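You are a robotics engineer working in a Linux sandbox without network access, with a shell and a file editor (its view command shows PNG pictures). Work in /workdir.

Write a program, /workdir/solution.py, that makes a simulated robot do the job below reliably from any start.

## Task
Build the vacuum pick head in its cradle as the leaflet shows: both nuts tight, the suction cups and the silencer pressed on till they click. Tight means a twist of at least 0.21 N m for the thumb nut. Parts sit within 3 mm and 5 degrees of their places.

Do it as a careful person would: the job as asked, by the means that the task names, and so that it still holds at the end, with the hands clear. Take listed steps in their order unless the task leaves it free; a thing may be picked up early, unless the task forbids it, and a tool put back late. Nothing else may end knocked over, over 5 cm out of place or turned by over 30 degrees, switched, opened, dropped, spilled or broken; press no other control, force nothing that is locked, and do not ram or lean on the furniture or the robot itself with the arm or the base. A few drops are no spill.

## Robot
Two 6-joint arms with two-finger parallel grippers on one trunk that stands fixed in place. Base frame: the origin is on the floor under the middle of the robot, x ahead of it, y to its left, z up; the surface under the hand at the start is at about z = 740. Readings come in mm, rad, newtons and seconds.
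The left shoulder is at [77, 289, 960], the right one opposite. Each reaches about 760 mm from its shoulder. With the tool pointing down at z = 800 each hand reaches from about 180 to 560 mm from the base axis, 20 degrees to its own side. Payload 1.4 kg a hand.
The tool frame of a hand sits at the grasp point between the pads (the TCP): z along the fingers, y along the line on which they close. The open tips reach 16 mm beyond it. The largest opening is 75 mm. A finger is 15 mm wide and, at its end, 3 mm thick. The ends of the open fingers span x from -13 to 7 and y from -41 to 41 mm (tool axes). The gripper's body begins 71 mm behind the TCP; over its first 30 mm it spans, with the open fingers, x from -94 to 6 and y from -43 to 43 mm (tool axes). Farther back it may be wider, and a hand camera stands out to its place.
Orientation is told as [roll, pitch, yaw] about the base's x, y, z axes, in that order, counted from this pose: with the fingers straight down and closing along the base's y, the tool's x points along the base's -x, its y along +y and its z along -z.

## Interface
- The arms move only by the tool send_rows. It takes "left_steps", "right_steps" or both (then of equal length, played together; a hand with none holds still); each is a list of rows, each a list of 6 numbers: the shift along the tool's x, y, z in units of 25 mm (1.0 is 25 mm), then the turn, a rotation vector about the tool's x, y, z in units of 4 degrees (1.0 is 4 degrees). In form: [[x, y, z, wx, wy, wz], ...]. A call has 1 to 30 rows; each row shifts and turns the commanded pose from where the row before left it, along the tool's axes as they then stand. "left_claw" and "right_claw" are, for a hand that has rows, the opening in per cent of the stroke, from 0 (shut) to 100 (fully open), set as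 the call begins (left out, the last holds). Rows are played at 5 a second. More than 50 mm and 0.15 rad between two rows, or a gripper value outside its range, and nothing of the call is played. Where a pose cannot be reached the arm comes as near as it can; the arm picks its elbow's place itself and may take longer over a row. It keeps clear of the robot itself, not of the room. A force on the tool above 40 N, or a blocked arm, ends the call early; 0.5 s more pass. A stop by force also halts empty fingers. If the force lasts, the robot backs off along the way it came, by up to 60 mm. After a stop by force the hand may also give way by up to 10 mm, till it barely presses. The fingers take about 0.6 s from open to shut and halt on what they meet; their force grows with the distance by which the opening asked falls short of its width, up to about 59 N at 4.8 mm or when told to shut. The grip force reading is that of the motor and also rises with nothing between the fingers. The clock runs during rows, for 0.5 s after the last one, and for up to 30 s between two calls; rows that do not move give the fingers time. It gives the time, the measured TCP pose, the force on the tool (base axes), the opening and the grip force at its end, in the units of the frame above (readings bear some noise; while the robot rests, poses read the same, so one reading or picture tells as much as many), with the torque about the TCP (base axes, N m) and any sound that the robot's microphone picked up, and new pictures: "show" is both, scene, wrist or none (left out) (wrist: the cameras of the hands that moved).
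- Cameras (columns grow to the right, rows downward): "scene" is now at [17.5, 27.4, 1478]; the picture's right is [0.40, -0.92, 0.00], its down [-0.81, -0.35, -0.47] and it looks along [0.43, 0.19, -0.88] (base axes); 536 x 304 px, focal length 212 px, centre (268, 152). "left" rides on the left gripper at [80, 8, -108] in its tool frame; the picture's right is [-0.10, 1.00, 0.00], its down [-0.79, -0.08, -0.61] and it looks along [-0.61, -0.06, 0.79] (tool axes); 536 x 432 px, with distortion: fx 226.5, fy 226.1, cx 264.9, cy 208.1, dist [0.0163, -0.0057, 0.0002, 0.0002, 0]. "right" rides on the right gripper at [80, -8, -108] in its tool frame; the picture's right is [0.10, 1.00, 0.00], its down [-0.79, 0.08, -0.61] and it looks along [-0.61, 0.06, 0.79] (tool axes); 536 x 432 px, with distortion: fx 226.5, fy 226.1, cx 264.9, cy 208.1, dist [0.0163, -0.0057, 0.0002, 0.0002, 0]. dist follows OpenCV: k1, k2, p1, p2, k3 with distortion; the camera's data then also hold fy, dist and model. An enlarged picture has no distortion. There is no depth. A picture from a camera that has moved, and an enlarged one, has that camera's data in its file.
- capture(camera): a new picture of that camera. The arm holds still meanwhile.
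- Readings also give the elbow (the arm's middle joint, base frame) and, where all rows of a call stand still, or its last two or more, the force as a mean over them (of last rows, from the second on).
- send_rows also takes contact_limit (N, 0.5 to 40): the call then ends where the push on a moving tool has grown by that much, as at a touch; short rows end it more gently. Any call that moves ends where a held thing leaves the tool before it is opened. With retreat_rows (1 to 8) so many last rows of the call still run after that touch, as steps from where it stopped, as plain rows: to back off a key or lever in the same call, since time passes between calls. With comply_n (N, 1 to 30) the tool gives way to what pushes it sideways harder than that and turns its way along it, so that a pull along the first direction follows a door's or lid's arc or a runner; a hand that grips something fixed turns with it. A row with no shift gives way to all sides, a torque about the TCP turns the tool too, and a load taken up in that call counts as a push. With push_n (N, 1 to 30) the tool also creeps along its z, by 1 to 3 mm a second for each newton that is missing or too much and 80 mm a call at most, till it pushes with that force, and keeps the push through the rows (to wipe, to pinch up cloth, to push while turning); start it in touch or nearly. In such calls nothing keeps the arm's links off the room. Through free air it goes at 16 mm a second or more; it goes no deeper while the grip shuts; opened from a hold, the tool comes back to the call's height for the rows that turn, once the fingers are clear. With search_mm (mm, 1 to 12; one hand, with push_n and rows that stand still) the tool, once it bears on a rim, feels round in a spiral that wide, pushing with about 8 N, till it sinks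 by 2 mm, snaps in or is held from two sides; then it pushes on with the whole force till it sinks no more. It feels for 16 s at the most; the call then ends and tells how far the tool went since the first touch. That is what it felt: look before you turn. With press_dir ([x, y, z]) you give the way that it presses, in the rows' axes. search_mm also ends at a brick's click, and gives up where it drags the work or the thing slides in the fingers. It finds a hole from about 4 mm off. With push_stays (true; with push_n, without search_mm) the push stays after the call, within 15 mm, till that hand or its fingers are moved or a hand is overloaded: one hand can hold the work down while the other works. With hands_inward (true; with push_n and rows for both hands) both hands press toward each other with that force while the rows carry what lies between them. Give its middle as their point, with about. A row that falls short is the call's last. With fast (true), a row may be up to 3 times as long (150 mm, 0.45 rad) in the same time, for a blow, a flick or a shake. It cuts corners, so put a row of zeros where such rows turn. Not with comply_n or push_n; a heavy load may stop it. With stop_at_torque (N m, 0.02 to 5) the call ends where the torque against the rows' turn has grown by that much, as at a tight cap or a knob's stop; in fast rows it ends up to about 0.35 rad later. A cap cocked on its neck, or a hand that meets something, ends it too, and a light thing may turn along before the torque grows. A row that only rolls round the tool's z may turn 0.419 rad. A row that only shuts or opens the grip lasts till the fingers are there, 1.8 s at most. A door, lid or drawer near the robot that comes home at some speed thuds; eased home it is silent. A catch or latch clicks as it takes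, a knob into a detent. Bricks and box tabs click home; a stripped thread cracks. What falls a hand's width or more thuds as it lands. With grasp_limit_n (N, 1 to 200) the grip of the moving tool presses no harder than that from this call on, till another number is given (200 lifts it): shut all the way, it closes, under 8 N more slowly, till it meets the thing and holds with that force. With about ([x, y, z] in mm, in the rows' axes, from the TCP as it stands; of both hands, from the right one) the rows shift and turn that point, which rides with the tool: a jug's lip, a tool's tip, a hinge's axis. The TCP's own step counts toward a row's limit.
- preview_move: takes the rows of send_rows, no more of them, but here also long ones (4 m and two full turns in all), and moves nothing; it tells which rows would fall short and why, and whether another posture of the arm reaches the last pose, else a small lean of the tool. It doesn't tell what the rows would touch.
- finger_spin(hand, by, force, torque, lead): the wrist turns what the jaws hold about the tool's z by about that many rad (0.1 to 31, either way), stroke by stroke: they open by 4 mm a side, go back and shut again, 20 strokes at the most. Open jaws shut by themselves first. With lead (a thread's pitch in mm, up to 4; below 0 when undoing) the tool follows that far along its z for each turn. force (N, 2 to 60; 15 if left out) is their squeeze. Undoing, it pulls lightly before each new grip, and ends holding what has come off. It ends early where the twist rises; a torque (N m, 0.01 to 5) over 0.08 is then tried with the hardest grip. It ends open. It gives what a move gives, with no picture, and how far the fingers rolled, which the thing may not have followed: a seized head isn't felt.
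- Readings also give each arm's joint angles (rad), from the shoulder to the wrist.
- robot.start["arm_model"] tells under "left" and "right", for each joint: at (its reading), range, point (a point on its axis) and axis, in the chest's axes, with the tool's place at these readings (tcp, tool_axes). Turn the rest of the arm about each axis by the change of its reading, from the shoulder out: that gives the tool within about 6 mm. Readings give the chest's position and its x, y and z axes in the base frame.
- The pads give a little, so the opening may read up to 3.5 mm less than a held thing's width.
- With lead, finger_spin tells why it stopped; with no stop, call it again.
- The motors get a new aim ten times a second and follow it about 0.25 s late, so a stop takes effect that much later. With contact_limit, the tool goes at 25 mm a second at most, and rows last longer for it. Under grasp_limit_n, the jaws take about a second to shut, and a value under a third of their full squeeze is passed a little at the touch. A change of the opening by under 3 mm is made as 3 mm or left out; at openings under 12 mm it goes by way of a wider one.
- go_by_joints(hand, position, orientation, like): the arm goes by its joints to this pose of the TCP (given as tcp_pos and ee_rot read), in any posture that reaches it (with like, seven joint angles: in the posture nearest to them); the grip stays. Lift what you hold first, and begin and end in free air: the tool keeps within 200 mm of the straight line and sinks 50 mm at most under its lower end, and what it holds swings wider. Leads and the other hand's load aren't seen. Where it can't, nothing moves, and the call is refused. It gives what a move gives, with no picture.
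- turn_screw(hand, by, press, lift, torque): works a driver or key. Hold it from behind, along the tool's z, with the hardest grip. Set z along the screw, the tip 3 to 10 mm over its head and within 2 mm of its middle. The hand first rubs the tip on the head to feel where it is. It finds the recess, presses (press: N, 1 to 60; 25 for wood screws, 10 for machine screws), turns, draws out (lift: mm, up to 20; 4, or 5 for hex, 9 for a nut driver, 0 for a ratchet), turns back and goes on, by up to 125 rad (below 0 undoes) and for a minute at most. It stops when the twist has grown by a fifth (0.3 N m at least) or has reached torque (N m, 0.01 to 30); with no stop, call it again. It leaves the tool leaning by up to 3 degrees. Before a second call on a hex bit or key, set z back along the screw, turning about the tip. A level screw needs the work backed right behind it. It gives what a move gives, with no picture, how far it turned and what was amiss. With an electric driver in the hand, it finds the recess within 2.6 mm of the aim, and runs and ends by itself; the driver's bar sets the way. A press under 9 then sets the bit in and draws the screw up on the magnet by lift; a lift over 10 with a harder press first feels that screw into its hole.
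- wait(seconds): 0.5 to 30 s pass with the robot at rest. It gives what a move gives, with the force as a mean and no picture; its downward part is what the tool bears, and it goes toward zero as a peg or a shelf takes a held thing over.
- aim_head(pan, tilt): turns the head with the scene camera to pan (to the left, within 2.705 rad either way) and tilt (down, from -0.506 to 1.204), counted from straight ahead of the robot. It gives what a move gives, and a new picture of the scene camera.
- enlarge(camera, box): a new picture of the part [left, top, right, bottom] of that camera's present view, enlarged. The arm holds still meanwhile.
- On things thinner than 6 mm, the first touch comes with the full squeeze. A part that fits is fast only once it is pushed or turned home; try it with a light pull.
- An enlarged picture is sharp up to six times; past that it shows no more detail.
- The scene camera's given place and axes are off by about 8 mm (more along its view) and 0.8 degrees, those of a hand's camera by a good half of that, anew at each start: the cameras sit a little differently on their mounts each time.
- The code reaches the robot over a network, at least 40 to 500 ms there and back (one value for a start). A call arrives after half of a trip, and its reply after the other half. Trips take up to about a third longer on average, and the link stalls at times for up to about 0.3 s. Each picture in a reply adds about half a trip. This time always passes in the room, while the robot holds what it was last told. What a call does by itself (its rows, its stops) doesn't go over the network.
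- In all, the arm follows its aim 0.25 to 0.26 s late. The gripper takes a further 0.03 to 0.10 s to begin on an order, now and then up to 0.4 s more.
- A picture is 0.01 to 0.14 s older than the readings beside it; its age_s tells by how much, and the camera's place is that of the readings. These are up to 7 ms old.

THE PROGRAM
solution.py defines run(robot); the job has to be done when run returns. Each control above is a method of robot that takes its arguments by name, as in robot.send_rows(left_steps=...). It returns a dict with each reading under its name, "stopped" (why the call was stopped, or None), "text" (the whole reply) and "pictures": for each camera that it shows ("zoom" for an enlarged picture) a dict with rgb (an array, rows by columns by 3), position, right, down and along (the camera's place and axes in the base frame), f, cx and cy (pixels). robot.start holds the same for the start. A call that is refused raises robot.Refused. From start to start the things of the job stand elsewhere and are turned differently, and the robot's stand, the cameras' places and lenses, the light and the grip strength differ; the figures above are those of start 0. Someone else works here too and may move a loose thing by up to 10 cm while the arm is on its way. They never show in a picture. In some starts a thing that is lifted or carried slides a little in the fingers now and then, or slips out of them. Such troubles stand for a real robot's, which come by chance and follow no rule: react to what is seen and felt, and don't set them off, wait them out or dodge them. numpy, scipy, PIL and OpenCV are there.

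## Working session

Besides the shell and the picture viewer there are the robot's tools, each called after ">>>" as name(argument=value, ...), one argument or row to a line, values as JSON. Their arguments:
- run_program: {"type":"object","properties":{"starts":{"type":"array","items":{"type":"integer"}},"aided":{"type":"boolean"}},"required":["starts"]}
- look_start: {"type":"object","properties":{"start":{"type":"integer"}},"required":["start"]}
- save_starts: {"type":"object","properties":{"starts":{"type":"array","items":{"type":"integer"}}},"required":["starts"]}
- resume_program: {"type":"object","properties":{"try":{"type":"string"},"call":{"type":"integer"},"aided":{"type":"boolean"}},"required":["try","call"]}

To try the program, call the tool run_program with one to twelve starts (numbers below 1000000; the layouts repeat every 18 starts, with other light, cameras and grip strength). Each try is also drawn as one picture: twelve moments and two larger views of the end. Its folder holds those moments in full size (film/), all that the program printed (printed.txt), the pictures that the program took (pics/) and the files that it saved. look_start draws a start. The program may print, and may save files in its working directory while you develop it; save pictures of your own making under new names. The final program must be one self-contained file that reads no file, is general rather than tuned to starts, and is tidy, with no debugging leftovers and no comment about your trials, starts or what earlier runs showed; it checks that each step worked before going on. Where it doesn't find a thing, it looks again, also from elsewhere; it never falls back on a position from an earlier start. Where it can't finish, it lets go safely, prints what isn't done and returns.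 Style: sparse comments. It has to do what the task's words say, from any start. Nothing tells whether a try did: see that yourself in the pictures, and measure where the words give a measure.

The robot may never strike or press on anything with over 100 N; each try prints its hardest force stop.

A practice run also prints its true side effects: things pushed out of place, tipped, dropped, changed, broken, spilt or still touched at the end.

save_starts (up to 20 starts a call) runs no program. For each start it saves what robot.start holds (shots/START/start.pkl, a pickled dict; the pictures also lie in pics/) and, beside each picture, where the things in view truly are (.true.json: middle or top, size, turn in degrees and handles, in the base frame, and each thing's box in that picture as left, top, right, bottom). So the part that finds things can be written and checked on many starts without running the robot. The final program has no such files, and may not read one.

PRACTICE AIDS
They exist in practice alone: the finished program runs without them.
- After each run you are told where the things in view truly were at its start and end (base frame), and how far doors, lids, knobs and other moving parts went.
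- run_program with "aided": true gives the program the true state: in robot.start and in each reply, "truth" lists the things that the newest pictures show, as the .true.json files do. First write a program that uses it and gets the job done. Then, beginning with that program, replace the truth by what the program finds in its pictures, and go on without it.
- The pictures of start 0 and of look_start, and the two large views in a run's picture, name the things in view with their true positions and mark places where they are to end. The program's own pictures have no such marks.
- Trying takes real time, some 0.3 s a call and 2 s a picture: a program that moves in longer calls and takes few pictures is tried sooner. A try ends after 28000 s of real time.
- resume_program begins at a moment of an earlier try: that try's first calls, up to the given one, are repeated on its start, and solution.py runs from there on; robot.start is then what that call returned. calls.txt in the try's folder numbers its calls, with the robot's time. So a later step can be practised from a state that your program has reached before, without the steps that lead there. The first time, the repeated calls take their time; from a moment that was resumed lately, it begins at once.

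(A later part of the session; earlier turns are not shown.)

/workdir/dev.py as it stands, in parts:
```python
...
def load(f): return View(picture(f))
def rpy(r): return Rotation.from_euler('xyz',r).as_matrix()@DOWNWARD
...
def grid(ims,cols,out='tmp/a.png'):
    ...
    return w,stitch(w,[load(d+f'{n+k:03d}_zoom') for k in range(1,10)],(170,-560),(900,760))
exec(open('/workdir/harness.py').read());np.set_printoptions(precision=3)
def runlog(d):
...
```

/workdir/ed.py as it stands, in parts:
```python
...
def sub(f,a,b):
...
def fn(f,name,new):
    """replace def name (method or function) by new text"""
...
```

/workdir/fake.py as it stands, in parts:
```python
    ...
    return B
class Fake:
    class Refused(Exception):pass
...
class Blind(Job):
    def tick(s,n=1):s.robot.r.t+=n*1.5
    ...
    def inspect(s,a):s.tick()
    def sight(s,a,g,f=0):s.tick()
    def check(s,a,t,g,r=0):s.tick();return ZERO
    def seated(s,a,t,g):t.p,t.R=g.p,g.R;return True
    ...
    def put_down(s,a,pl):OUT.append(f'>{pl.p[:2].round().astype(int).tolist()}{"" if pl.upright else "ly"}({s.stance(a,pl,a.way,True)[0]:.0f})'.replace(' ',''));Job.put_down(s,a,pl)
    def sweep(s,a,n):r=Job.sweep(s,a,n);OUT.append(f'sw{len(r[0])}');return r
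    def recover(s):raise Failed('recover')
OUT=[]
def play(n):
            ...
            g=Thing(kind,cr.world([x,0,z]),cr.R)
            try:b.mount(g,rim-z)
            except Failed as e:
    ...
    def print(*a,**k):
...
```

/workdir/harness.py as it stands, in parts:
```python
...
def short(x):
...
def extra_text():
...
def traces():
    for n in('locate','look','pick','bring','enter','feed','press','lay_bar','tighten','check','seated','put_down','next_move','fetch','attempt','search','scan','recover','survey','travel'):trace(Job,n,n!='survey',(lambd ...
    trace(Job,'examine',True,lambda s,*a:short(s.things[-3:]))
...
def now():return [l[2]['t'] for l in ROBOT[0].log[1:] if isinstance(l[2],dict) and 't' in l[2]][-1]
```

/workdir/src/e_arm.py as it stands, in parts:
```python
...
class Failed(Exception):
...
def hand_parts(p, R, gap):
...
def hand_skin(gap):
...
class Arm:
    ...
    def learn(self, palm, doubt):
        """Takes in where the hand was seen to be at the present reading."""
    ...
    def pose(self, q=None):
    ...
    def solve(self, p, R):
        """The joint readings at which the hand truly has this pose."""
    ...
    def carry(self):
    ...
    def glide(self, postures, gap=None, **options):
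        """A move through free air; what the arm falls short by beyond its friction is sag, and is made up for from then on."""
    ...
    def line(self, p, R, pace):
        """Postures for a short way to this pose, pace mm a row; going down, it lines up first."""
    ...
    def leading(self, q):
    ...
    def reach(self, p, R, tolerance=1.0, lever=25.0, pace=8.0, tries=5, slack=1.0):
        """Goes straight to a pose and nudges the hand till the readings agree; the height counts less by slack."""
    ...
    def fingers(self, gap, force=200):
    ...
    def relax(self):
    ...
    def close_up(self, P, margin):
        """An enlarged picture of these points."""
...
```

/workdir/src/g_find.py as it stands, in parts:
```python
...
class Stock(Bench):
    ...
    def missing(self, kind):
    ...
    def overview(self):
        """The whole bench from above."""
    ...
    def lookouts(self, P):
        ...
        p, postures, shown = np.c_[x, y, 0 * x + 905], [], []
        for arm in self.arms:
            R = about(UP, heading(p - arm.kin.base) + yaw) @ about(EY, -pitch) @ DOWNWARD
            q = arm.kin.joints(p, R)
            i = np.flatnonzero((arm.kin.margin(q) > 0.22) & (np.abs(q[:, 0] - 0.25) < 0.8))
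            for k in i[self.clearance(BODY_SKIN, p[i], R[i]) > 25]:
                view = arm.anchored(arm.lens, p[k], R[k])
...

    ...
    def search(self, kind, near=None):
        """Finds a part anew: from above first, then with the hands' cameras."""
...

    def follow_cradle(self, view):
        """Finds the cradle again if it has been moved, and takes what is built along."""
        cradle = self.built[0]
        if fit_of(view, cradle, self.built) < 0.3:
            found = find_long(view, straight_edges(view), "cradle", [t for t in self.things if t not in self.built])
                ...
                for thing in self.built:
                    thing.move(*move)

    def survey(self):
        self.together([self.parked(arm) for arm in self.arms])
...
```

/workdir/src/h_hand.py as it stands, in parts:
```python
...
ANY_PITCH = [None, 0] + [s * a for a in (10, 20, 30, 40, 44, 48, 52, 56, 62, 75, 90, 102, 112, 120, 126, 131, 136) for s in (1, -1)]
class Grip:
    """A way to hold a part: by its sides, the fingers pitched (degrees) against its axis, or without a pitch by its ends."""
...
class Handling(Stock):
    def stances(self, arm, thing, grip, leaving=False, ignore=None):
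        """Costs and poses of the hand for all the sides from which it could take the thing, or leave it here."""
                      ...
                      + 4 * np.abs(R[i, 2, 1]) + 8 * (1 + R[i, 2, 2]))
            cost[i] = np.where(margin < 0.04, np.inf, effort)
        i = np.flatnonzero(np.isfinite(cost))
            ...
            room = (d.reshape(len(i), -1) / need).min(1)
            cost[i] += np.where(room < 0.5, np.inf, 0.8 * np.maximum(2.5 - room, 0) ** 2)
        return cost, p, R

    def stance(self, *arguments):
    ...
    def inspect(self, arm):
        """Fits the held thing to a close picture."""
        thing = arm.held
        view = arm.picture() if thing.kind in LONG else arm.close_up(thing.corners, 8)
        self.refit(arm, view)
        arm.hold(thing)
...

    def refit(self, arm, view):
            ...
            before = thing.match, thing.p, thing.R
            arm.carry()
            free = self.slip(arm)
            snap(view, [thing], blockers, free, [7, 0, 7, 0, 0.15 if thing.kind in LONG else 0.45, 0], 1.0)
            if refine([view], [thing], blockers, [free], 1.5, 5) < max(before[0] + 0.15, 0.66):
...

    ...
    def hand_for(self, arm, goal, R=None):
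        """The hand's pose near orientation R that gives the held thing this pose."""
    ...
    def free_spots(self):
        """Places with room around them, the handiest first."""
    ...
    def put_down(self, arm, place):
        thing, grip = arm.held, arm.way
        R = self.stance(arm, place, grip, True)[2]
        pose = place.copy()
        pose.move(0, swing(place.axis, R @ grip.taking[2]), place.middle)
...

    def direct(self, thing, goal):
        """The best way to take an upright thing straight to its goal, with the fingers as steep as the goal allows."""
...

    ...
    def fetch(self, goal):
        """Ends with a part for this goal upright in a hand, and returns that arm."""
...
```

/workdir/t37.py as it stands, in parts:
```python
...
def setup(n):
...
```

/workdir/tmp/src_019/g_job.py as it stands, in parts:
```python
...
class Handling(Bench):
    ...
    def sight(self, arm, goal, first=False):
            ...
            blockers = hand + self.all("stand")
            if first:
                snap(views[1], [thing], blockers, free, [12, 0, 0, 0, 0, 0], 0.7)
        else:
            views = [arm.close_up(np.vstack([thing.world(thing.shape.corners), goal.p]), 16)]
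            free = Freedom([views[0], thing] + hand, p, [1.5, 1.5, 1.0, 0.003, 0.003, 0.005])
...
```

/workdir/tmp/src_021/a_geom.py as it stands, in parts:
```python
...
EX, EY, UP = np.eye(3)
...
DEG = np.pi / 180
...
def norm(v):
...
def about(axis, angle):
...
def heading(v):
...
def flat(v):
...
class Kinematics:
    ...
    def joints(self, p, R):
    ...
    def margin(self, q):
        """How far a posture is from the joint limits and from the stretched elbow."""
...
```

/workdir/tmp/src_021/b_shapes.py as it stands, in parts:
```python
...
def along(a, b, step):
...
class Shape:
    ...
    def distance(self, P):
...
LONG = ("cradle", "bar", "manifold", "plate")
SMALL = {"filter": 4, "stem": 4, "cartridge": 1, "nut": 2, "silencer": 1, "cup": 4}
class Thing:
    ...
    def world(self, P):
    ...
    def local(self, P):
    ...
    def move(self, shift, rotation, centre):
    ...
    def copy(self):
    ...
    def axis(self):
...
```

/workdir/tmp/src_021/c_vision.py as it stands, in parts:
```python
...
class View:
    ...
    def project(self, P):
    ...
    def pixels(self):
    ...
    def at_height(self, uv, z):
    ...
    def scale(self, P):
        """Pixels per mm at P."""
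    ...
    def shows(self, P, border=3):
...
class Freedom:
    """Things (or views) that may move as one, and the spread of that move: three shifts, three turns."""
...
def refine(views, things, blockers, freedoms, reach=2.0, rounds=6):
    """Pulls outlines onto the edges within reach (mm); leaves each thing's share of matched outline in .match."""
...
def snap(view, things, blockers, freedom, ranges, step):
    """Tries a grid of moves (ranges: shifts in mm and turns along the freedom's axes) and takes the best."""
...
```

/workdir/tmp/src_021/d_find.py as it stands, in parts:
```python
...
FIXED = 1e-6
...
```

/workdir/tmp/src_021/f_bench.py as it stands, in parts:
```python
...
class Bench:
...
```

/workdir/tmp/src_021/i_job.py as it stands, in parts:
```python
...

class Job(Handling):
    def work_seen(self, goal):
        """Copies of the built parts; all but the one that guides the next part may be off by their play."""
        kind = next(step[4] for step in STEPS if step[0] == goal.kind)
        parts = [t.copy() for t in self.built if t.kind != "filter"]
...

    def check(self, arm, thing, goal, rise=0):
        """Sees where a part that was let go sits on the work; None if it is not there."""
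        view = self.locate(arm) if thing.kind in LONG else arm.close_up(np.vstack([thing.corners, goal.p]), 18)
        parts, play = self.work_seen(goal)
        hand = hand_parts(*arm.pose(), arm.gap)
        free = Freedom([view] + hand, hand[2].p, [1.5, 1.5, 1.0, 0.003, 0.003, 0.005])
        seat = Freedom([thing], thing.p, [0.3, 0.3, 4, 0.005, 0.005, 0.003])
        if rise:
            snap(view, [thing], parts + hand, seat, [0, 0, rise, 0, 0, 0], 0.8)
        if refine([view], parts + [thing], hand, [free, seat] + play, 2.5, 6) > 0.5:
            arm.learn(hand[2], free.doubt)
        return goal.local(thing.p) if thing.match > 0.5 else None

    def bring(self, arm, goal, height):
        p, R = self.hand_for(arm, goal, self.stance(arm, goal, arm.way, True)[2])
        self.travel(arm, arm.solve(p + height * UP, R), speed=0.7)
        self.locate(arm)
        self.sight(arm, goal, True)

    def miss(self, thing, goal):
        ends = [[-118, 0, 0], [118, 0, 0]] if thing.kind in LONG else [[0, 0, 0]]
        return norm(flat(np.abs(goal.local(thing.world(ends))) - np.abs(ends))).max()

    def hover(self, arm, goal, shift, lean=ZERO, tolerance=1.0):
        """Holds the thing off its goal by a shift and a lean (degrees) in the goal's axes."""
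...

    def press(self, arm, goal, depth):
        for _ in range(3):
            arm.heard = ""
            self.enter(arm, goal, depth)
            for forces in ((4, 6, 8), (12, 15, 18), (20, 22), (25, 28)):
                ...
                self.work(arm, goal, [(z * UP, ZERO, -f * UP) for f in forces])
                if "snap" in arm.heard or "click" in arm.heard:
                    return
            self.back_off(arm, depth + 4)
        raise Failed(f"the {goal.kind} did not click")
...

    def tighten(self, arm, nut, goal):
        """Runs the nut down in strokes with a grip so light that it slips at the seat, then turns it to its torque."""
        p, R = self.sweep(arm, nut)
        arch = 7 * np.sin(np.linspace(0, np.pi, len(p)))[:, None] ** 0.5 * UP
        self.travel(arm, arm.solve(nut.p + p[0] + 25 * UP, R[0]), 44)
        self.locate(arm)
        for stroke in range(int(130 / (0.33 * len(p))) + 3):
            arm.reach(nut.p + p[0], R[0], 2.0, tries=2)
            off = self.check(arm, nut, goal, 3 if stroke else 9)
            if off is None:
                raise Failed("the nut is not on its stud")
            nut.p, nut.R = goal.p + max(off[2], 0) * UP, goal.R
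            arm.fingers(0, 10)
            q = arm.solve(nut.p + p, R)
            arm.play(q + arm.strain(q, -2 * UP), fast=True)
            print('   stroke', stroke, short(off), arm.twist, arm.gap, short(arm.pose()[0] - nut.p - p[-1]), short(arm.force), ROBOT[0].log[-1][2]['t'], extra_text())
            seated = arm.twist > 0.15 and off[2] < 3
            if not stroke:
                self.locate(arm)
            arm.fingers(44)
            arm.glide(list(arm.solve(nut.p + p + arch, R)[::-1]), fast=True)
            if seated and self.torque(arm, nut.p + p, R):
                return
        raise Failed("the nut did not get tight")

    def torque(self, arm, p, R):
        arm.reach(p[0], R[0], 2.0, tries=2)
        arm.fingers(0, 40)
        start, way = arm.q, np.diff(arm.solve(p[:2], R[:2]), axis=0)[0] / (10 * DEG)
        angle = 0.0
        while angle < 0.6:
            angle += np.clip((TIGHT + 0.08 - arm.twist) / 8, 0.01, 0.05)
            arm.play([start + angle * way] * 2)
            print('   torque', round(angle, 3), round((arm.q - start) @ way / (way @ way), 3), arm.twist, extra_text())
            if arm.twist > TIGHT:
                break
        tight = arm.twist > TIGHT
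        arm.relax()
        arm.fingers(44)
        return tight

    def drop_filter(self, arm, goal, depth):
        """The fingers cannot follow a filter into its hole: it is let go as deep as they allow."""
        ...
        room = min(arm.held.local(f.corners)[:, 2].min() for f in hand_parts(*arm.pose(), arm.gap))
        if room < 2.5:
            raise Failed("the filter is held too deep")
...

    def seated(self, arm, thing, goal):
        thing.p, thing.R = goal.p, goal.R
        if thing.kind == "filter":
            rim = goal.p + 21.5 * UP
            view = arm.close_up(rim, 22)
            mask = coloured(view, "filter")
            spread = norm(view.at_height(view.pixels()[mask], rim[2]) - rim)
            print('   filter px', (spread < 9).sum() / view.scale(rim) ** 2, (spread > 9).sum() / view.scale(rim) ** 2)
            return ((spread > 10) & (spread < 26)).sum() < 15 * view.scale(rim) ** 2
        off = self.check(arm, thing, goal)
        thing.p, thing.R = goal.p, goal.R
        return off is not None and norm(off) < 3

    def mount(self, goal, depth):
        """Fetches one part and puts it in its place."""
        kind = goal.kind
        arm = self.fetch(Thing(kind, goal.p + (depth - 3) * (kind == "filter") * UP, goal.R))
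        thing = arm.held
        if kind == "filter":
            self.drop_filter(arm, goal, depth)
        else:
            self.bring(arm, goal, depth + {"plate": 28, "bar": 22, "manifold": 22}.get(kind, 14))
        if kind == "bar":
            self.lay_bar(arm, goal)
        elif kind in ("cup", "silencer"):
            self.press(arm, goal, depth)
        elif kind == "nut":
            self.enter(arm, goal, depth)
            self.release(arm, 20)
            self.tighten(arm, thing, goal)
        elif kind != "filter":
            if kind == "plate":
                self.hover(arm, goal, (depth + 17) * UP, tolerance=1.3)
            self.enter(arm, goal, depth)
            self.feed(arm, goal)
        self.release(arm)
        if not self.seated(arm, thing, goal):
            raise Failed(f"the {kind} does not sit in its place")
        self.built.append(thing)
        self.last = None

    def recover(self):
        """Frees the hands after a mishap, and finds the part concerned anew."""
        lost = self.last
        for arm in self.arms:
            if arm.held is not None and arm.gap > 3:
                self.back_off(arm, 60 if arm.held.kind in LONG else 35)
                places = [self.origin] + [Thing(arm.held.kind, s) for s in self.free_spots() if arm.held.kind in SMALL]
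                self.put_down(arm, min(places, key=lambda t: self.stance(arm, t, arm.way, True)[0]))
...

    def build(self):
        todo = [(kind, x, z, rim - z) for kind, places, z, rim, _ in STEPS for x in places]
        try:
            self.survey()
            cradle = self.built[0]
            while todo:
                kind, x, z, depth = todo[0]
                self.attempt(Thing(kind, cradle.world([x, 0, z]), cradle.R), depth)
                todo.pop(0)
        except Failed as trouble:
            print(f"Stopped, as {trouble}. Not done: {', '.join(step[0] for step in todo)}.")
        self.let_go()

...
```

```bash
cd /workdir && cat > e2.py <<'EOF'
from ed import *
fn('i','work_seen','''
    def play_of_work(self, goal, play):
        """How the parts of the work may be off, against the tip of the one that guides the next part."""
        kind = next(step[4] for step in STEPS if step[0] == goal.kind)
        guide = min((t for t in self.work_seen if t.kind == kind), key=lambda t: norm(flat(t.p - goal.p)))
        freedoms = [on_plane(t, play + 0.3 * (t.kind == "cradle"), play / 150) for t in self.work_seen if t is not guide]
        if kind in SMALL:
            freedoms.append(Freedom([guide], guide.world(guide.height * UP), [FIXED] * 3 + [play / 40] * 2 + [FIXED]))
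        return freedoms
''')
sub('i','''        thing = arm.held
        parts, play = self.work_seen(goal)
''','''        if first:
            self.work_seen = [t.copy() for t in self.built if t.kind != "filter"]
        thing, parts, play = arm.held, self.work_seen, self.play_of_work(goal, 0.5 if first else 0.12)
''')
sub('i','''        arm.carry()
        return thing.match, seen
''','''        arm.carry()
        return seen
''')
fn('i','check','''
    def check(self, arm, thing, goal, rise=0):
        """Sees how high above its seat a part that was let go sits on the work; None if it is not there."""
        view = self.locate(arm) if thing.kind in LONG else arm.close_up(np.vstack([thing.corners, goal.p]), 18)
        hand = hand_parts(*arm.pose(), arm.gap)
        free = Freedom([view] + hand, hand[2].p, [1.5, 1.5, 1.0, 0.003, 0.003, 0.005])
        seat = Freedom([thing], thing.p, [0.3, 0.3, 4, 0.005, 0.005, 0.003])
        if rise:
            snap(view, [thing], self.work_seen + hand, seat, [0, 0, rise, 0, 0, 0], 0.8)
        if refine([view], self.work_seen + [thing], hand, [free, seat] + self.play_of_work(goal, 0.12), 2.5, 6) > 0.5:
            arm.learn(hand[2], free.doubt)
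        off = goal.local(thing.p)
        thing.p, thing.R = goal.p + max(off[2], 0) * UP, goal.R
        return off[2] if thing.match > 0.5 and norm(flat(off)) < 3 else None
''')
fn('i','bring','''
    def bring(self, arm, goal, height):
        cost, _, R = self.stance(arm, goal, arm.way, True, None, True)
        if cost == np.inf:
            raise Failed(f"the {goal.kind} sits askew in the fingers")
        p, R = self.hand_for(arm, goal, R)
        self.travel(arm, arm.solve(p + height * UP, R), speed=0.7)
        self.locate(arm)
        if self.sight(arm, goal, True) < 0.45:
            raise Failed("the work was not seen")
''')
fn('i','sweep','''
    def sweep(self, arm, nut, goal):
        """Poses of the hand, clockwise, for the longest stroke that it can make on a nut."""
        best = [], []
        for pitch in (0, 10, 20, -10, 30):
            cost, p, R = self.stances(arm, goal, Grip("nut", pitch), False, nut)
            p = p + 1.5 * R[:, :, 0] - UP
            good = np.isfinite(cost) & (arm.kin.margin(arm.solve(p, R)) > 0.11)
            for first in range(36):
                run = (first - np.arange(22)) % 36
                run = run[np.cumprod(good[run]) > 0]
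                if len(run) > len(best[0]):
                    best = p[run], R[run]
            if len(best[0]) > 11:
                break
        if len(best[0]) < 4:
            raise Failed("there is no room to turn the nut")
        i = np.unique(np.r_[0, 1:len(best[0]) - 1:2, len(best[0]) - 2, len(best[0]) - 1])
        return best[0][i], best[1][i]
''')
fn('i','tighten','''
    def tighten(self, arm, nut, goal):
        """Runs the nut down in strokes with a light grip till it seats, then turns it to its torque."""
        p, R = self.sweep(arm, nut, goal)
        for k in (-1, len(p) // 2, 0):
            self.travel(arm, arm.solve(p[k] + 30 * UP, R[k]), 46)
            self.locate(arm)
            self.check(arm, nut, goal, 9)
        for stroke in range(int(130 / (0.33 * len(p))) + 5):
            arm.reach(p[0], R[0], 2.0, tries=2)
            height = self.check(arm, nut, goal, 3 if stroke else 9)
            if height is None:
                raise Failed("the nut is not on its stud")
            arm.fingers(0, 15)
            arm.play(arm.leading(arm.solve(p[1:], R[1:])), fast=True, stop_at_torque=0.17)
            at, turned_ = arm.pose()
            k = (R * turned_).sum((1, 2)).argmax()
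            seated = arm.stopped or arm.twist > 0.2 or norm(flat(at - p[k])) > 6
            print('   stroke', stroke, short(height), arm.twist, arm.gap, k, short(at - p[k]), short(arm.force), now(), extra_text()[:90])
            arm.fingers(46)
            arch = 5 * np.sin(np.linspace(0, 3, k + 1))[:, None] * UP
            arm.glide(arm.leading(arm.solve(p[k::-1] + arch, R[k::-1])), fast=True)
            if seated and height < 3.5 and self.torque(arm, p, R):
                return
        raise Failed("the nut did not get tight")
''')
fn('i','torque','''
    def torque(self, arm, p, R):
        arm.reach(p[0], R[0], 1.5, tries=3)
        arm.fingers(0, 45)
        start, way = arm.q, np.diff(arm.solve(p[:2], R[:2]), axis=0)[0] / (10 * DEG)
        angle = 0.0
        while angle < 0.5:
            angle += np.clip((TIGHT + 0.08 - arm.twist) / 8, 0.01, 0.05)
            arm.play([start + angle * way] * 2)
            print('   torque', round(angle, 3), round((arm.q - start) @ way / (way @ way), 3), arm.twist, arm.gap, short(arm.force), extra_text()[:90])
            if arm.twist > TIGHT:
                break
        tight = arm.twist > TIGHT
        arm.relax()
        arm.fingers(46)
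        return tight
''')
sub('i','if room < 2.5:','if room < 2:')
fn('i','seated','''
    def seated(self, arm, thing, goal):
        thing.p, thing.R = goal.p, goal.R
        if thing.kind == "filter":
            rim = goal.p + 21.5 * UP
            view = arm.close_up(rim, 22)
            spread = norm(view.at_height(view.pixels()[coloured(view, "filter")], rim[2]) - rim)
            print('   filter px', (spread < 9).sum() / view.scale(rim) ** 2, (spread > 9).sum() / view.scale(rim) ** 2)
            return ((spread > 10) & (spread < 26)).sum() < 15 * view.scale(rim) ** 2
        height = self.check(arm, thing, goal)
        return height is not None and -5 < height < 3
''')
fn('i','mount','''
    def mount(self, goal, depth):
        """Fetches one part and puts it in its place."""
        kind = goal.kind
        arm = self.fetch(Thing(kind, goal.p + (depth - 3) * (kind == "filter") * UP, goal.R))
        arm.heard = ""
        if kind == "filter":
            self.drop_filter(arm, goal, depth)
        else:
            self.bring(arm, goal, depth + {"plate": 28, "stem": 14, "cartridge": 14}.get(kind, 22))
        if kind == "bar":
            self.lay_bar(arm, goal)
        elif kind in ("cup", "silencer"):
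            self.press(arm, goal, depth)
        elif kind == "nut":
            self.enter(arm, goal, depth)
        elif kind != "filter":
            if kind == "plate":
                self.hover(arm, goal, (depth + 17) * UP, tolerance=1.3)
            self.enter(arm, goal, depth)
            self.feed(arm, goal)
        self.release(arm, 20 if kind == "nut" else 30)
        return arm

    def finish(self, arm, thing, goal):
        if thing.kind == "nut":
            thing.p, thing.R = goal.p + 8 * UP, goal.R
            self.tighten(arm, thing, goal)
            self.release(arm)
        elif not self.seated(arm, thing, goal):
            raise Failed(f"the {thing.kind} does not sit in its place")
        thing.p, thing.R = goal.p, goal.R
        self.built.append(thing)
        self.last = None
''')
fn('i','recover','''
    def stayed(self, arm, thing, goal):
        """Whether a part that left the fingers over its goal is there, and needs no new grip."""
        if self.work_seen is None or norm(flat(arm.pose()[0] - goal.p)) > 45 or thing.kind == "filter":
            return False
        self.locate(arm)
        rise = 9 if thing.kind == "nut" else 2
        thing.p, thing.R = goal.p + (rise - 1) * UP, goal.R
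        height = self.check(arm, thing, goal, rise)
        return height is not None and height < 2 * rise - 1 and (thing.kind not in ("cup", "silencer") or self.clicked(arm))

    def recover(self, goal):
        """Frees the hands after a mishap and finds the part anew; returns the arm that sees it at its goal, if one does."""
        lost = self.last
        for arm in self.arms:
            if arm.held is not None and arm.gap > 3 and not self.clicked(arm):
                self.back_off(arm, 60 if arm.held.kind in LONG else 35)
                self.put_back(arm)
                lost = None
            elif arm.pose()[0][2] < 900:
                self.release(arm, np.clip(885 - arm.pose()[0][2], 8, 45), lost and Grip(lost.kind, 0).gap)
                if lost in self.things and self.stayed(arm, lost, goal):
                    return arm
            arm.held, arm.load = None, 0.0
        if lost in self.things:
            self.things.remove(lost)
            self.search(lost.kind, lost.p)
        else:
            self.review()
''')
fn('i','attempt','''
    def attempt(self, kind, place, depth):
        cradle, self.work_seen = self.built[0], None

        def goal():
            return Thing(kind, cradle.world(place), cradle.R)

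        for n in range(8):
            try:
                arm = (n and self.recover(goal())) or self.mount(goal(), depth)
                return self.finish(arm, self.last, goal())
            except Failed as trouble:
                print(trouble)
        self.recover(goal())
        raise Failed(f"the {kind} could not be fitted")
''')
fn('i','build','''
    def build(self):
        todo = [(kind, [x, 0, z], rim - z) for kind, places, z, rim, _ in STEPS for x in places]
        try:
            self.survey()
            while todo:
                self.attempt(*todo[0])
                todo.pop(0)
        except Failed as trouble:
            print(f"Stopped, as {trouble}. Not done: {', '.join(step[0] for step in todo)}.")
        self.let_go()
''')
sub('i','''                if "snap" in arm.heard or "click" in arm.heard:
                    return
''','''                if self.clicked(arm):
                    return
''')
sub('i','''    def press(self, arm, goal, depth):
        for _ in range(3):
            arm.heard = ""
''','''    def clicked(self, arm):
        return "snap" in arm.heard or "click" in arm.heard

    def press(self, arm, goal, depth):
        for _ in range(3):
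''')
sub('i','''        arm.heard = ""
        if kind == "filter":''','''        if kind == "filter":''')
sub('i','''        kind = goal.kind
        arm = self.fetch(''','''        kind = goal.kind
        self.left.heard = self.right.heard = ""
        arm = self.fetch(''')
sub('i','class Job(Handling):\n','class Job(Handling):\n    work_seen = None\n\n')
# ---- find
sub('g','''        for arm in self.arms:
            self.park(arm)
        view, count = self.overview(), self.missing(kind)
        self.follow_cradle(view)
''','''        view, count = self.review(), self.missing(kind)
''')
sub('g','''    def follow_cradle(self, view):
        """Finds the cradle again if it has been moved, and takes what is built along."""
        cradle = self.built[0]
''','''    def review(self):
        """A new overview; if the cradle has been moved, the map follows it with what is built."""
        for arm in self.arms:
            self.park(arm)
        view, cradle = self.overview(), self.built[0]
''')
sub('g','''                    thing.move(*move)
''','''                    thing.move(*move)
        return view
''')
# ---- hand
sub('h','def stances(self, arm, thing, grip, leaving=False, ignore=None):','def stances(self, arm, thing, grip, leaving=False, ignore=None, barely=False):')
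sub('h','np.where(margin < 0.04, np.inf, effort)','np.where(margin < 0.04 * (not barely), np.inf, effort)')
sub('h','np.where(room < 0.5, np.inf,','np.where(room < (-1 if barely else 0.5), np.inf,')
fn('h','release','''
    def release(self, arm, rise=30, gap=None):
        arm.held, arm.load = None, 0.0
        arm.relax()
        arm.fingers(max(gap or 0, arm.gap + 11))
        p, R = arm.pose()
        arm.glide(arm.line(p + rise * UP, R, 10))
''')
sub('h','''        R = self.stance(arm, place, grip, True)[2]
''','''        R = self.stance(arm, place, grip, True, None, True)[2]
''')
sub('h','''    def direct(self, thing, goal):''','''    def put_back(self, arm):
        """Puts the held thing where it came from or on a free spot, lying if it cannot be stood up."""
        kind = arm.held.kind
        spots = self.free_spots()[:8] if kind in SMALL else []
        places = [self.origin] + [Thing(kind, spot) for spot in spots]
        places += [posed(kind, spot + arm.held.shape.hi[1] * UP, axis) for spot in spots[:3] for axis in fallen_axes(kind, 4)]
        self.put_down(arm, min(places, key=lambda t: self.stance(arm, t, arm.way, True)[0] + 20 * (not t.upright)))

    def direct(self, thing, goal):''')
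EOF
python e2.py && sed -n 1,30p dev.py
```

```text
import glob,json,pickle,sys,time,os
from PIL import Image
for _f in sorted(glob.glob('/workdir/src/[a-z]_*.py')): exec(compile(open(_f).read(),_f,'exec'))
np.set_printoptions(suppress=True,linewidth=200,precision=3)
def picture(f):
    f=f[:-4] if f.endswith('.png') else f
    d=json.load(open(f+'.json'));d['rgb']=np.array(Image.open(f+'.png').convert('RGB'));return d
def load(f): return View(picture(f))
def rpy(r): return Rotation.from_euler('xyz',r).as_matrix()@DOWNWARD
def draw(view,things,blockers=(),k=1,spacing=4,col=(255,0,255)):
    im=cv2.resize(view.rgb,None,fx=k,fy=k,interpolation=cv2.INTER_CUBIC if k>=1 else cv2.INTER_AREA)
    if things:
      for u,v in view.project(outline(view,things,blockers,spacing/k)[0]): cv2.circle(im,(int(((u+.5)*k-.5)*16),int(((v+.5)*k-.5)*16)),7,col,-1,cv2.LINE_AA,4)
    return im
def grid(ims,cols,out='tmp/a.png'):
    h=max(i.shape[0] for i in ims);w=max(i.shape[1] for i in ims);W=np.zeros((h*((len(ims)+cols-1)//cols),w*cols,3),np.uint8)
    for k,i in enumerate(ims):W[k//cols*h:k//cols*h+i.shape[0],k%cols*w:k%cols*w+i.shape[1]]=i
    Image.fromarray(W).save(out)
def label(im,s):
    im=np.ascontiguousarray(im);cv2.putText(im,str(s),(4,16),0,0.55,(255,0,0),2);return im
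def truth(s):
    th={}
    for c in ['scene','left','right']:
        for t in json.load(open(f'shots/{s%18}/pics/000_{c}.true.json'))['things']: th[(t['name'],tuple(t['centre']))]=t
    return list(th.values())
NAMES={'build cradle':'cradle','carrier bar':'bar','vacuum manifold':'manifold','clamp plate':'plate','bronze filter':'filter','cup stem':'stem','venturi cartridge':'cartridge','suction cup':'cup','thumb nut':'nut','silencer':'silencer'}
def rundir(s): return sorted(glob.glob(f'runs/*_start{s}'))[-1]
def fitshape(kind,make,x,cases,iters=4,reach=0.8,free=None,prior=0.5,quiet=False):
    """cases: (views,things,blockers,freedom_maker). Joint fit of shape parameters with poses eliminated."""
    x=np.array(x,float);free=list(range(len(x))) if free is None else free
```

```bash
cd /workdir && cat > e3.py <<'EOF'
from ed import *
sub('fake.py',"class Fake:","Arm.LAG=np.full(6,1e-6)\nclass Fake:")
sub('fake.py',"def sight(s,a,g,f=0):s.tick()","def sight(s,a,g,f=0):s.tick();return 1")
sub('fake.py',"s.tick();return ZERO","s.tick();return 0")
sub('fake.py',"def sweep(s,a,n):r=Job.sweep(s,a,n)","def sweep(s,a,n,g):r=Job.sweep(s,a,n,g)")
sub('fake.py',"def recover(s):raise Failed('recover')","def search(s,k,n=None):OUT.append('new');s.things.append(Thing(k,s.free_spots()[0]))")
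sub('fake.py',"try:b.mount(g,rim-z)","try:a=b.mount(g,rim-z);b.finish(a,b.last,g)")
sub('harness.py',"'search','scan','recover'","'search','scan','stayed','put_back','recover'")
EOF
python e3.py; export OMP_NUM_THREADS=1; (timeout 550 python fake.py 5 7 10 12 13 15 17 1 2 > tmp/f1.txt 2>&1 &  timeout 550 python fake.py 4 6 8 9 11 14 16 0 3 > tmp/f2.txt 2>&1; wait); cat tmp/f1.txt tmp/f2.txt | grep -v "stroke\|torque"
```

```text
5  | bar L10(0) !!the bar would not go into its pockets bar[471.2,200.7,761.3]/1.7 | man L10(0) | fil L-10(3) L10(0) R0(0) >[254,-80](0) L0(0) R0(0) >[254,-56](0) L-10(0) | ste L0(0) L40(4) >[290,-32](2) L0(0) R44(2) >[290,28](2) L0(0) R52(4) >[290,28](3) L20(0) | car R131(4) >[301,-173]ly(3) L-48(4) >[230,136](4) L-10(0) | pla L20(1) | nut L10(0) sw13 R0(0) >[230,-80](0) L30(1) sw8 | sil R20(0) >[290,16](0) L0(0) | cup L20(0) L20(1) R30(1) >[374,4](1) L10(0) R10(0) >[242,76](0) L20(1) sim 1289 cpu 35
7  | bar L0(0) | man L0(0) | fil L10(0) L0(0) L0(0) L0(0) | ste L0(0) L0(0) L20(1) L75(3) >[327,145]ly(1) R-48(4) >[266,16](4) L0(0) | car !!the cartridge cannot be taken from where it is cartridge[527.0,-136.5,749.0]/90.0 | pla L0(0) | nut L0(0) sw9 L0(0) sw13 | sil L-10(4) | cup L0(0) L0(0) L10(0) L10(1) sim 896 cpu 16
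10  | bar L0(0) !!the bar would not go into its pockets bar[386.0,195.3,764.4]/1.4 | man L0(0) | fil R-10(0) L-10(2) L-10(2) !!the filter cannot be taken from where it is filter[395.1,-224.9,747.0]/90.0 | ste L10(0) R-20(2) L20(1) L102(2) >[453,32]ly(1) R-48(3) >[338,-44](4) L0(0) | car R10(0) >[434,16](0) L10(0) | pla L0(0) | nut R0(0) sw13 L0(0) sw13 | sil L0(0) | cup L20(0) R-20(1) L-20(4) L20(3) sim 1042 cpu 23
12  | bar L0(0) !!the bar would not go into its pockets bar[409.4,159.7,763.1]/1.3 | man L10(0) | fil L0(0) L10(0) L0(0) L-10(3) | ste L20(2) L10(0) L0(0) R30(1) >[266,196](1) L0(0) | car R-44(4) >[374,-68](2) L10(0) | pla L0(0) | nut R-10(0) sw13 R0(0) >[266,52](0) L0(0) sw13 | sil L10(0) | cup L20(1) L20(2) L0(0) L-20(4) sim 1027 cpu 14
13  | bar L0(0) !!the bar would not go into its pockets bar[478.2,142.7,759.7]/1.6 | man L20(1) | fil L10(0) R0(0) >[254,-8](0) L0(0) R0(0) >[242,-80](0) L0(0) R20(0) >[338,28](0) L0(0) | ste L-20(4) R40(2) >[338,28](2) L0(0) R20(0) >[338,28](0) L0(0) R20(0) >[338,28](0) L0(0) | car !!the cartridge cannot be taken from where it is cartridge[634.3,-226.2,749.0]/90.0 | pla L0(0) | nut L-10(1) sw11 R0(0) >[242,-56](0) L0(0) sw13 | sil R0(0) >[242,88](0) L0(0) | cup L20(1) L-20(3) L10(0) R0(0) >[242,-44](0) L0(0) sim 1223 cpu 27
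15  | bar L0(0) !!the bar would not go into its pockets bar[318.1,101.0,765.1]/1.0 | man L0(0) | fil L-10(0) R-10(0) R0(0) R-10(2) | ste L0(0) L20(0) L90(4) >[346,-102]ly(1) R-48(4) >[230,-32](4) L-10(0) R-90(3) >[346,-102]ly(0) R-48(4) >[230,-32](4) L-10(0) | car R0(0) | pla L0(0) | nut L-10(4) sw13 new L10(0) sw13 | sil !!the silencer cannot be taken from where it is silencer[189.2,-80.9,746.0] | cup R-20(0) R20(1) R0(0) R-30(2) >[230,-248](1) R-10(0) sim 1080 cpu 26
17  | bar L0(0) !!the bar would not go into its pockets bar[368.4,150.3,764.3]/1.3 | man L0(0) | fil L0(0) L-10(1) R-10(0) R-10(0) | ste L10(0) L10(0) R48(4) >[230,208](2) L-10(0) R-90(3) >[315,-125]ly(1) L-48(3) >[230,232](4) L-10(0) | car L-20(1) | pla L0(0) | nut L0(0) sw13 R0(0) sw13 | sil R-20(1) | cup L20(0) L0(0) R20(1) R-10(0) sim 1048 cpu 23
1  | bar L0(0) !!the bar would not go into its pockets bar[430.9,70.3,760.4]/1.2 | man L0(0) | fil R0(0) R0(0) R0(0) >[230,-128](0) L10(0) R0(0) >[230,-128](0) L10(0) | ste R-20(4) R0(0) R30(1) >[230,148](1) L0(0) R40(3) >[230,148](2) L0(0) | car R20(0) | pla L0(0) | nut R0(0) sw13 R0(0) >[230,-128](0) L20(1) sw8 | sil R20(0) | cup L10(0) R20(0) R-20(1) R0(0) >[230,-92](0) L20(1) sim 1157 cpu 22
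2  | bar L0(0) !!the bar would not go into its pockets bar[407.8,255.4,764.0]/1.5 | man L0(0) | fil L0(0) L0(0) L10(0) L0(0) | ste L0(0) L0(0) L0(0) L20(1) | car R30(1) >[314,28](1) L0(0) | pla L0(0) | nut L0(0) sw13 L-10(1) sw13 | sil R0(0) >[290,-20](0) L0(0) | cup L10(0) L0(0) L20(0) L10(0) sim 972 cpu 13
4  | bar L0(0) !!the bar would not go into its pockets bar[416.5,184.0,763.1]/1.4 | man L0(0) | fil L0(0) L0(0) L-10(2) R0(0) >[278,64](0) L0(0) | ste L20(0) L-20(4) R20(1) >[278,64](0) L0(0) R-48(7) >[290,4](4) L0(0) | car L0(0) | pla L0(0) | nut R-10(0) sw10 L-10(1) sw13 | sil L20(2) | cup L20(0) L10(0) L10(0) L-20(3) sim 1027 cpu 14
6  | bar L0(0) !!the bar would not go into its pockets bar[468.7,114.1,759.5]/1.7 | man L0(0) | fil R0(0) >[254,4](0) L10(0) R0(0) >[254,16](0) L0(0) R0(0) >[254,16](0) L0(0) R-10(0) | ste L0(0) R40(2) >[326,40](2) L0(0) R30(1) >[326,40](1) L0(0) new L0(0) | car R30(1) >[326,40](1) L0(0) | pla L0(0) | nut L-10(1) sw13 R-10(0) sw10 | sil R0(0) >[254,-80](0) L0(0) | cup L10(0) L20(3) R0(0) >[254,-68](0) L10(0) R20(0) sim 1232 cpu 24
8  | bar L0(0) !!the bar would not go into its pockets bar[408.5,135.8,762.7]/1.3 | man L0(0) | fil L0(0) R-10(0) L-10(2) R0(0) >[266,76](0) L0(0) | ste L20(0) R20(0) R0(0) >[266,76](0) L0(0) !!the stem cannot be taken from where it is stem[567.4,115.6,745.0]/58.0 | car R-20(1) | pla L0(0) | nut L0(0) sw13 L-10(1) sw13 | sil L0(0) | cup R20(0) L20(0) R0(0) >[266,64](0) L0(0) R0(0) >[266,16](0) L0(0) sim 1051 cpu 19
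9  | bar L0(0) !!the bar would not go into its pockets bar[365.9,246.9,765.6]/1.3 | man L0(0) | fil L0(0) L0(0) L0(0) L0(0) | ste L0(0) L0(0) L10(0) L20(0) | car L20(2) | pla L0(0) | nut L0(0) sw13 L10(0) sw13 | sil L10(0) | cup L0(0) L0(0) L10(0) L0(0) sim 896 cpu 10
11  | bar L0(0) !!the bar would not go into its pockets bar[488.1,166.9,759.9]/0.9 | man L10(0) | fil R0(0) >[230,40](0) L-10(0) R20(0) >[290,40](0) L10(0) R0(1) >[230,16](0) L-10(0) R0(0) >[230,16](0) L-10(0) | ste L20(0) R44(3) >[290,76](2) L0(0) R40(2) >[290,76](2) L0(0) R48(3) >[290,76](2) L20(1) | car L0(0) | pla L10(0) | nut L0(0) sw13 L30(1) sw7 | sil R0(0) >[242,88](0) L0(0) | cup L20(2) R20(0) >[374,4](0) L0(0) R20(0) >[266,16](0) L20(1) R0(0) >[242,-80](0) L20(1) sim 1315 cpu 30
14  | bar L0(0) | man L0(0) | fil L0(0) L10(0) R-10(0) R-20(3) >[230,-56](0) L-10(0) | ste L10(0) R-10(0) R0(0) R20(0) | car R10(0) | pla L0(0) | nut new L-10(0) sw13 new L-10(0) sw11 | sil R-10(0) | cup L0(0) L0(0) R-10(0) R20(1) sim 914 cpu 12
16  | bar L0(0) !!the bar would not go into its pockets bar[243.2,217.9,768.7]/0.9 | man L0(0) !!no clear way for the left arm manifold[291.2,484.1,801.0] | fil L0(0) L10(1) R-10(0) !!the filter cannot be taken from where it is filter[185.6,-164.1,746.0] | ste L0(0) L0(0) R20(0) R10(0) | car R20(0) | pla L0(0) | nut R-30(4) >[326,16](3) L0(0) sw12 !!the nut cannot be taken from where it is nut[189.9,10.7,746.0] | sil L-10(0) | cup L0(0) L0(0) L0(0) L10(0) sim 779 cpu 16
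0  | bar L0(0) | man L0(0) | fil L10(1) L0(0) L10(0) L-10(2) | ste L0(0) L20(0) L20(0) L10(0) | car R20(0) >[266,124](0) L0(0) | pla L0(0) | nut L0(0) sw13 L0(0) sw13 | sil L20(0) | cup L0(0) L10(0) L10(0) L20(1) sim 899 cpu 9
3  | bar L10(0) !!the bar would not go into its pockets bar[481.6,100.9,759.1]/1.9 | man L10(0) | fil R-10(0) R0(0) >[242,-20](0) L0(0) R0(0) >[254,-68](0) L0(0) R0(0) >[254,-68](0) L0(0) | ste R-20(4) L-20(4) R40(2) >[338,40](2) L0(0) R30(1) >[338,40](1) L0(0) | car R30(1) >[338,40](1) L10(0) | pla L10(0) | nut R-10(0) sw10 R0(0) >[242,52](0) L0(0) sw13 | sil R0(0) >[242,52](0) L10(0) | cup L20(0) L20(0) L20(2) R0(0) >[242,-80](0) L0(0) sim 1275 cpu 25
```

```bash
cd /workdir && cat > t41.py <<'EOF'
from t37 import *
def why(b,thing):
    rows=[]
    for arm in b.arms:
      for pitch in ANY_PITCH:
        grip=Grip(thing.kind,pitch);az=heading(thing.R[2])+np.arange(36)*10*DEG
        R=thing.R@about(UP,az)@grip.taking;p=thing.world(grip.point)-grip.depth*R[:,:,2]
        i=np.flatnonzero((R[:,2,2]<-.45)&(np.abs(R[:,2,1])<.4))
        if not len(i):continue
        q=arm.kin.joints(p[i],R[i]);m=np.minimum(arm.kin.margin(q),arm.kin.margin(arm.kin.joints(p[i]+35*UP,R[i])))
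        pts=hand_skin(grip.gap);need=np.clip(0.06*norm((pts-grip.depth*UP)[:,::2]),1.2,8)
        for k,qq,mm in zip(i,q,m):
            if mm<-.15:continue
            P=pts@R[k].T+p[k];d=b.distance(P,[thing],20);j=(d/need).argmin();o=min([t for t in b.things if t is not thing],key=lambda t:t.shape.distance(t.local(P[j])))
            rows.append((min((mm-.04)*5,(d/need)[j]-.5),arm.side[0],pitch,round(mm,2),int(np.minimum(qq-arm.kin.low,arm.kin.high-qq).argmin()+1),round(d[j],1),pts[j].round().tolist(),o.kind,P[j].round().tolist()))
    rows.sort(key=lambda r:-r[0]);seen=set();n=0
    for r in rows:
        if r[1:3] not in seen and n<5:seen.add(r[1:3]);n+=1;print('   ',round(r[0],2),*r[1:])
if __name__=='__main__':
  for n,p in((7,(527,-136)),(10,(395,-225)),(13,(634,-226)),(15,(189,-81)),(8,(567,115)),(16,(185,-164)),(16,(190,10))):
    b=setup(n);t=min(b.all(*SMALL),key=lambda t:norm(t.p[:2]-p));print(n,short(t),t.axis.round(2));why(b,t)
  print(b.left.kin.low,b.left.kin.high)
EOF
python t41.py
```

```text
7 cartridge[527.0,-136.5,749.0]/90.0 [1.   0.01 0.  ]
    -2.28 l 75 -0.1 4 -2.1 [-5.0, 19.0, 16.0] mat [562.0, -120.0, 738.0]
    -2.36 l 90 -0.1 3 -2.2 [6.0, 19.0, 16.0] mat [552.0, -120.0, 738.0]
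    -2.36 r 90 -0.1 4 -2.2 [6.0, 19.0, 16.0] mat [552.0, -120.0, 738.0]
    -2.76 l 102 -0.1 3 -2.7 [6.0, 19.0, 16.0] mat [533.0, -121.0, 737.0]
    -2.76 r 102 -0.02 4 -2.7 [6.0, 19.0, 16.0] mat [533.0, -121.0, 737.0]
10 filter[395.1,-224.9,747.0]/90.0 [0.08 1.   0.  ]
    -1.69 l -48 0.2 2 -1.4 [6.0, -18.0, 11.0] mat [378.0, -212.0, 745.0]
    -1.7 l -52 0.1 3 -1.4 [6.0, -17.0, 13.0] mat [379.0, -214.0, 743.0]
    -1.7 r -52 -0.12 6 -1.4 [6.0, -17.0, 13.0] mat [379.0, -214.0, 743.0]
    -1.79 l -56 -0.1 3 -1.5 [6.0, -17.0, 13.0] mat [379.0, -214.0, 743.0]
    -1.79 r -56 -0.07 6 -1.5 [6.0, -17.0, 13.0] mat [379.0, -214.0, 743.0]
13 cartridge[634.3,-226.2,749.0]/90.0 [1. 0. 0.]
    -0.11 r 120 0.24 2 1.3 [7.0, -49.0, -44.0] basket [611.0, -275.0, 795.0]
    -0.44 r 126 0.34 2 0.1 [6.0, 19.0, 16.0] mat [642.0, -209.0, 740.0]
    -0.46 r 131 0.43 2 0.0 [6.0, 19.0, 16.0] mat [642.0, -209.0, 740.0]
    -0.61 r 136 0.5 2 -0.9 [111.0, -17.0, -111.0] silencer [479.0, -242.0, 759.0]
    -0.7 l 75 -0.1 4 0.8 [-5.0, 19.0, 16.0] mat [669.0, -209.0, 741.0]
15 silencer[189.2,-80.9,746.0] [0. 0. 1.]
    -0.19 r -30 0.73 3 2.5 [96.0, -16.0, -93.0] stand [154.0, -72.0, 897.0]
    -0.29 l -30 -0.02 4 2.5 [96.0, -5.0, -93.0] stand [157.0, -75.0, 897.0]
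    -0.64 r -40 0.58 4 -0.9 [-94.0, -48.0, -44.0] mat [277.0, -162.0, 745.0]
    -0.8 l 40 -0.12 6 -1.3 [-94.0, -48.0, -44.0] stand [154.0, -34.0, 866.0]
    -0.82 r 56 -0.06 6 -2.5 [100.0, -26.0, -104.0] mat [325.0, -157.0, 743.0]
8 stem[567.4,115.6,745.0]/58.0 [ 0.85 -0.03  0.53]
    1.67 l 90 0.37 2 20.0 [-96.0, -52.0, -105.0] leaflet [611.0, 62.0, 911.0]
    0.6 l 102 0.58 2 8.8 [96.0, 26.0, -93.0] cradle [442.0, 146.0, 765.0]
    -0.08 r 102 0.02 3 3.9 [96.0, -26.0, -93.0] cradle [443.0, 80.0, 760.0]
    -0.7 r -75 -0.1 6 15.7 [96.0, -26.0, -93.0] leaflet [664.0, 163.0, 879.0]
    -0.7 r 90 -0.1 3 3.5 [-94.0, 47.0, -44.0] leaflet [656.0, 176.0, 842.0]
16 filter[185.6,-164.1,746.0] [0. 0. 1.]
    -0.64 r -30 0.41 3 -1.1 [96.0, -26.0, -93.0] stand [148.0, -151.0, 894.0]
    -0.67 l -30 0.3 4 -1.1 [-87.0, 43.0, -50.0] cup [272.0, -87.0, 765.0]
    -1.19 l 44 0.09 6 -4.6 [-94.0, -47.0, -44.0] stand [150.0, -123.0, 858.0]
    -1.24 l -40 0.25 4 -4.9 [-94.0, 14.0, -44.0] mat [284.0, -114.0, 735.0]
    -1.24 r -40 0.39 4 -4.9 [-94.0, 14.0, -44.0] mat [284.0, -114.0, 735.0]
16 nut[189.9,10.7,746.0] [0. 0. 1.]
    -0.61 l -30 0.53 4 -0.6 [-85.0, -55.0, -44.0] cup [295.0, -36.0, 762.0]
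    -0.61 r -30 0.39 4 -0.6 [-85.0, -55.0, -44.0] cup [295.0, -36.0, 762.0]
    -0.63 l 52 -0.03 6 -1.0 [116.0, 26.0, -118.0] mat [360.0, 60.0, 745.0]
    -0.66 r 48 -0.09 6 -1.3 [114.0, 21.0, -120.0] cup [353.0, -56.0, 760.0]
    -0.92 r -40 0.09 6 -2.6 [-88.0, 54.0, -42.0] mat [282.0, -61.0, 743.0]
[-2.583 -1.536  0.035 -1.536  0.035 -2.059] [3.019 2.059 3.054 1.536 3.107 2.059]
```

```bash
cd /workdir && ls runs/020_start0 runs/020_start0/film | head -40; python - <<'EOF'
from dev import *
S=pickle.load(open('shots/16/start.pkl','rb'))
ims=[]
for c in('left','right'):
    v=View(S['pictures'][c]);o='right' if c=='left' else 'left'
    p,R=np.array(S[o+'_tcp_pos']),rpy(S[o+'_ee_rot'])
    im=cv2.resize(v.rgb,None,fx=1.6,fy=1.6)
    for t in hand_parts(p,R,75)+[Thing('camera',p,R),Thing('stand',[0,0,0])]:
        for s in t.shape.solids:
            for i in range(len(s)):
                for j in range(i):
                    if (np.abs(s[i]-s[j])>1e-6).sum()==1 or t.kind=='finger' and abs(i-j)==4:
                        P=t.world(np.linspace(s[i],s[j],40));uv=v.project(P[v.shows(P)])*1.6
                        for u in uv:cv2.circle(im,tuple(int(a) for a in u),0,(255,0,255) if t.kind!='stand' else (255,0,0),-1)
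    ims.append(im)
grid(ims,2)
EOF
```

```text
runs/020_start0:
calls.txt
film
film.png
log.pkl
pics
printed.txt
solution.py

runs/020_start0/film:
00_0s.png
01_59s.png
02_94s.png
03_136s.png
04_191s.png
05_269s.png
06_337s.png
07_466s.png
08_642s.png
09_794s.png
10_927s.png
11_1036s.png
```

View /workdir/tmp/a.png

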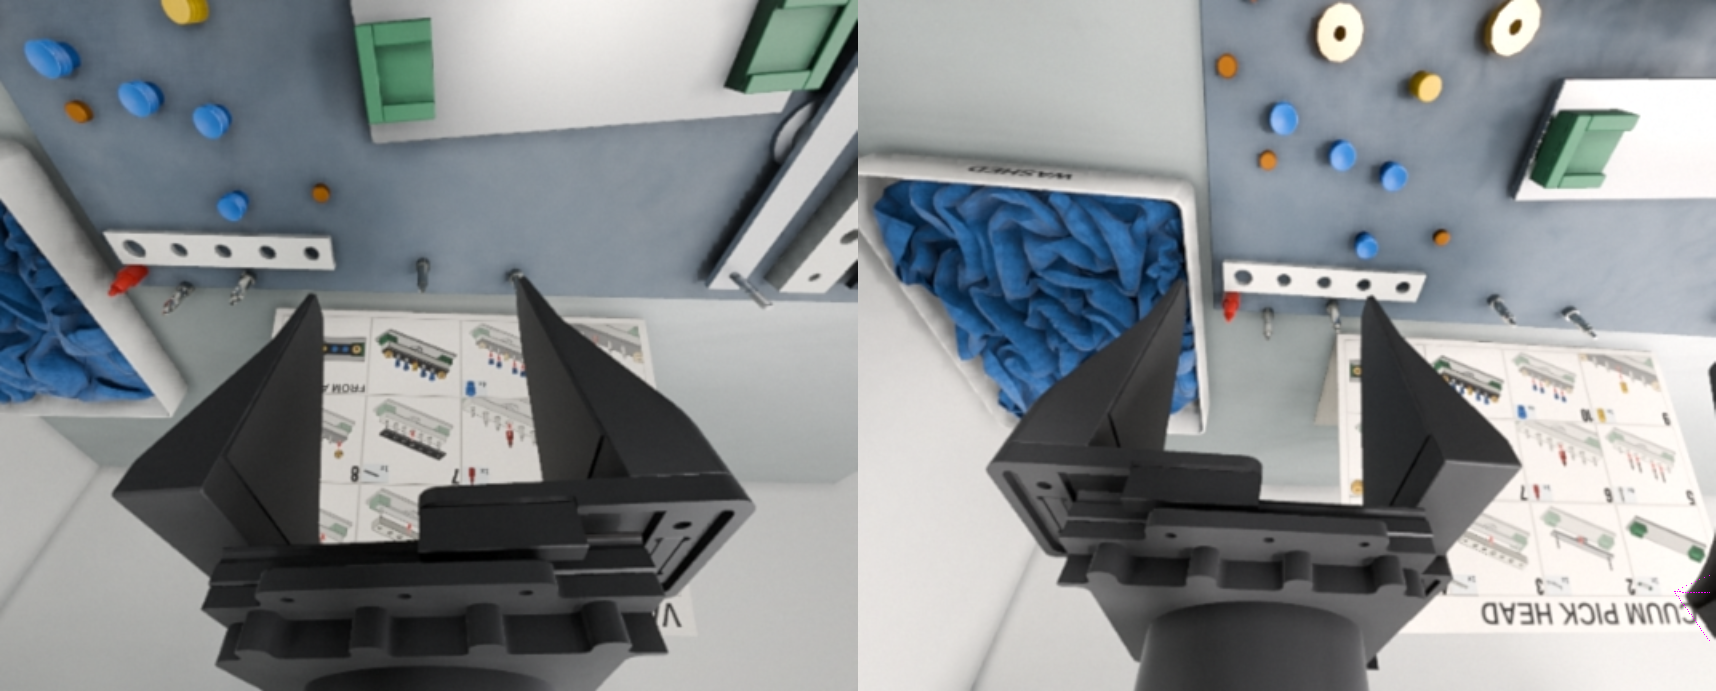

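```bash
cd /workdir && python - <<'EOF'
from dev import *
ims=[np.array(Image.open(f).convert('RGB')) for f in ['runs/020_start0/film/03_136s.png','runs/020_start0/film/04_191s.png']+sorted(glob.glob('runs/*_start34/film/00*'))[:1]+sorted(glob.glob('runs/*_start16/film/11*'))[:1]]
print([i.shape for i in ims]);grid(ims,2)
EOF
```

```text
[(400, 640, 3), (400, 640, 3), (400, 640, 3), (400, 640, 3)]
```

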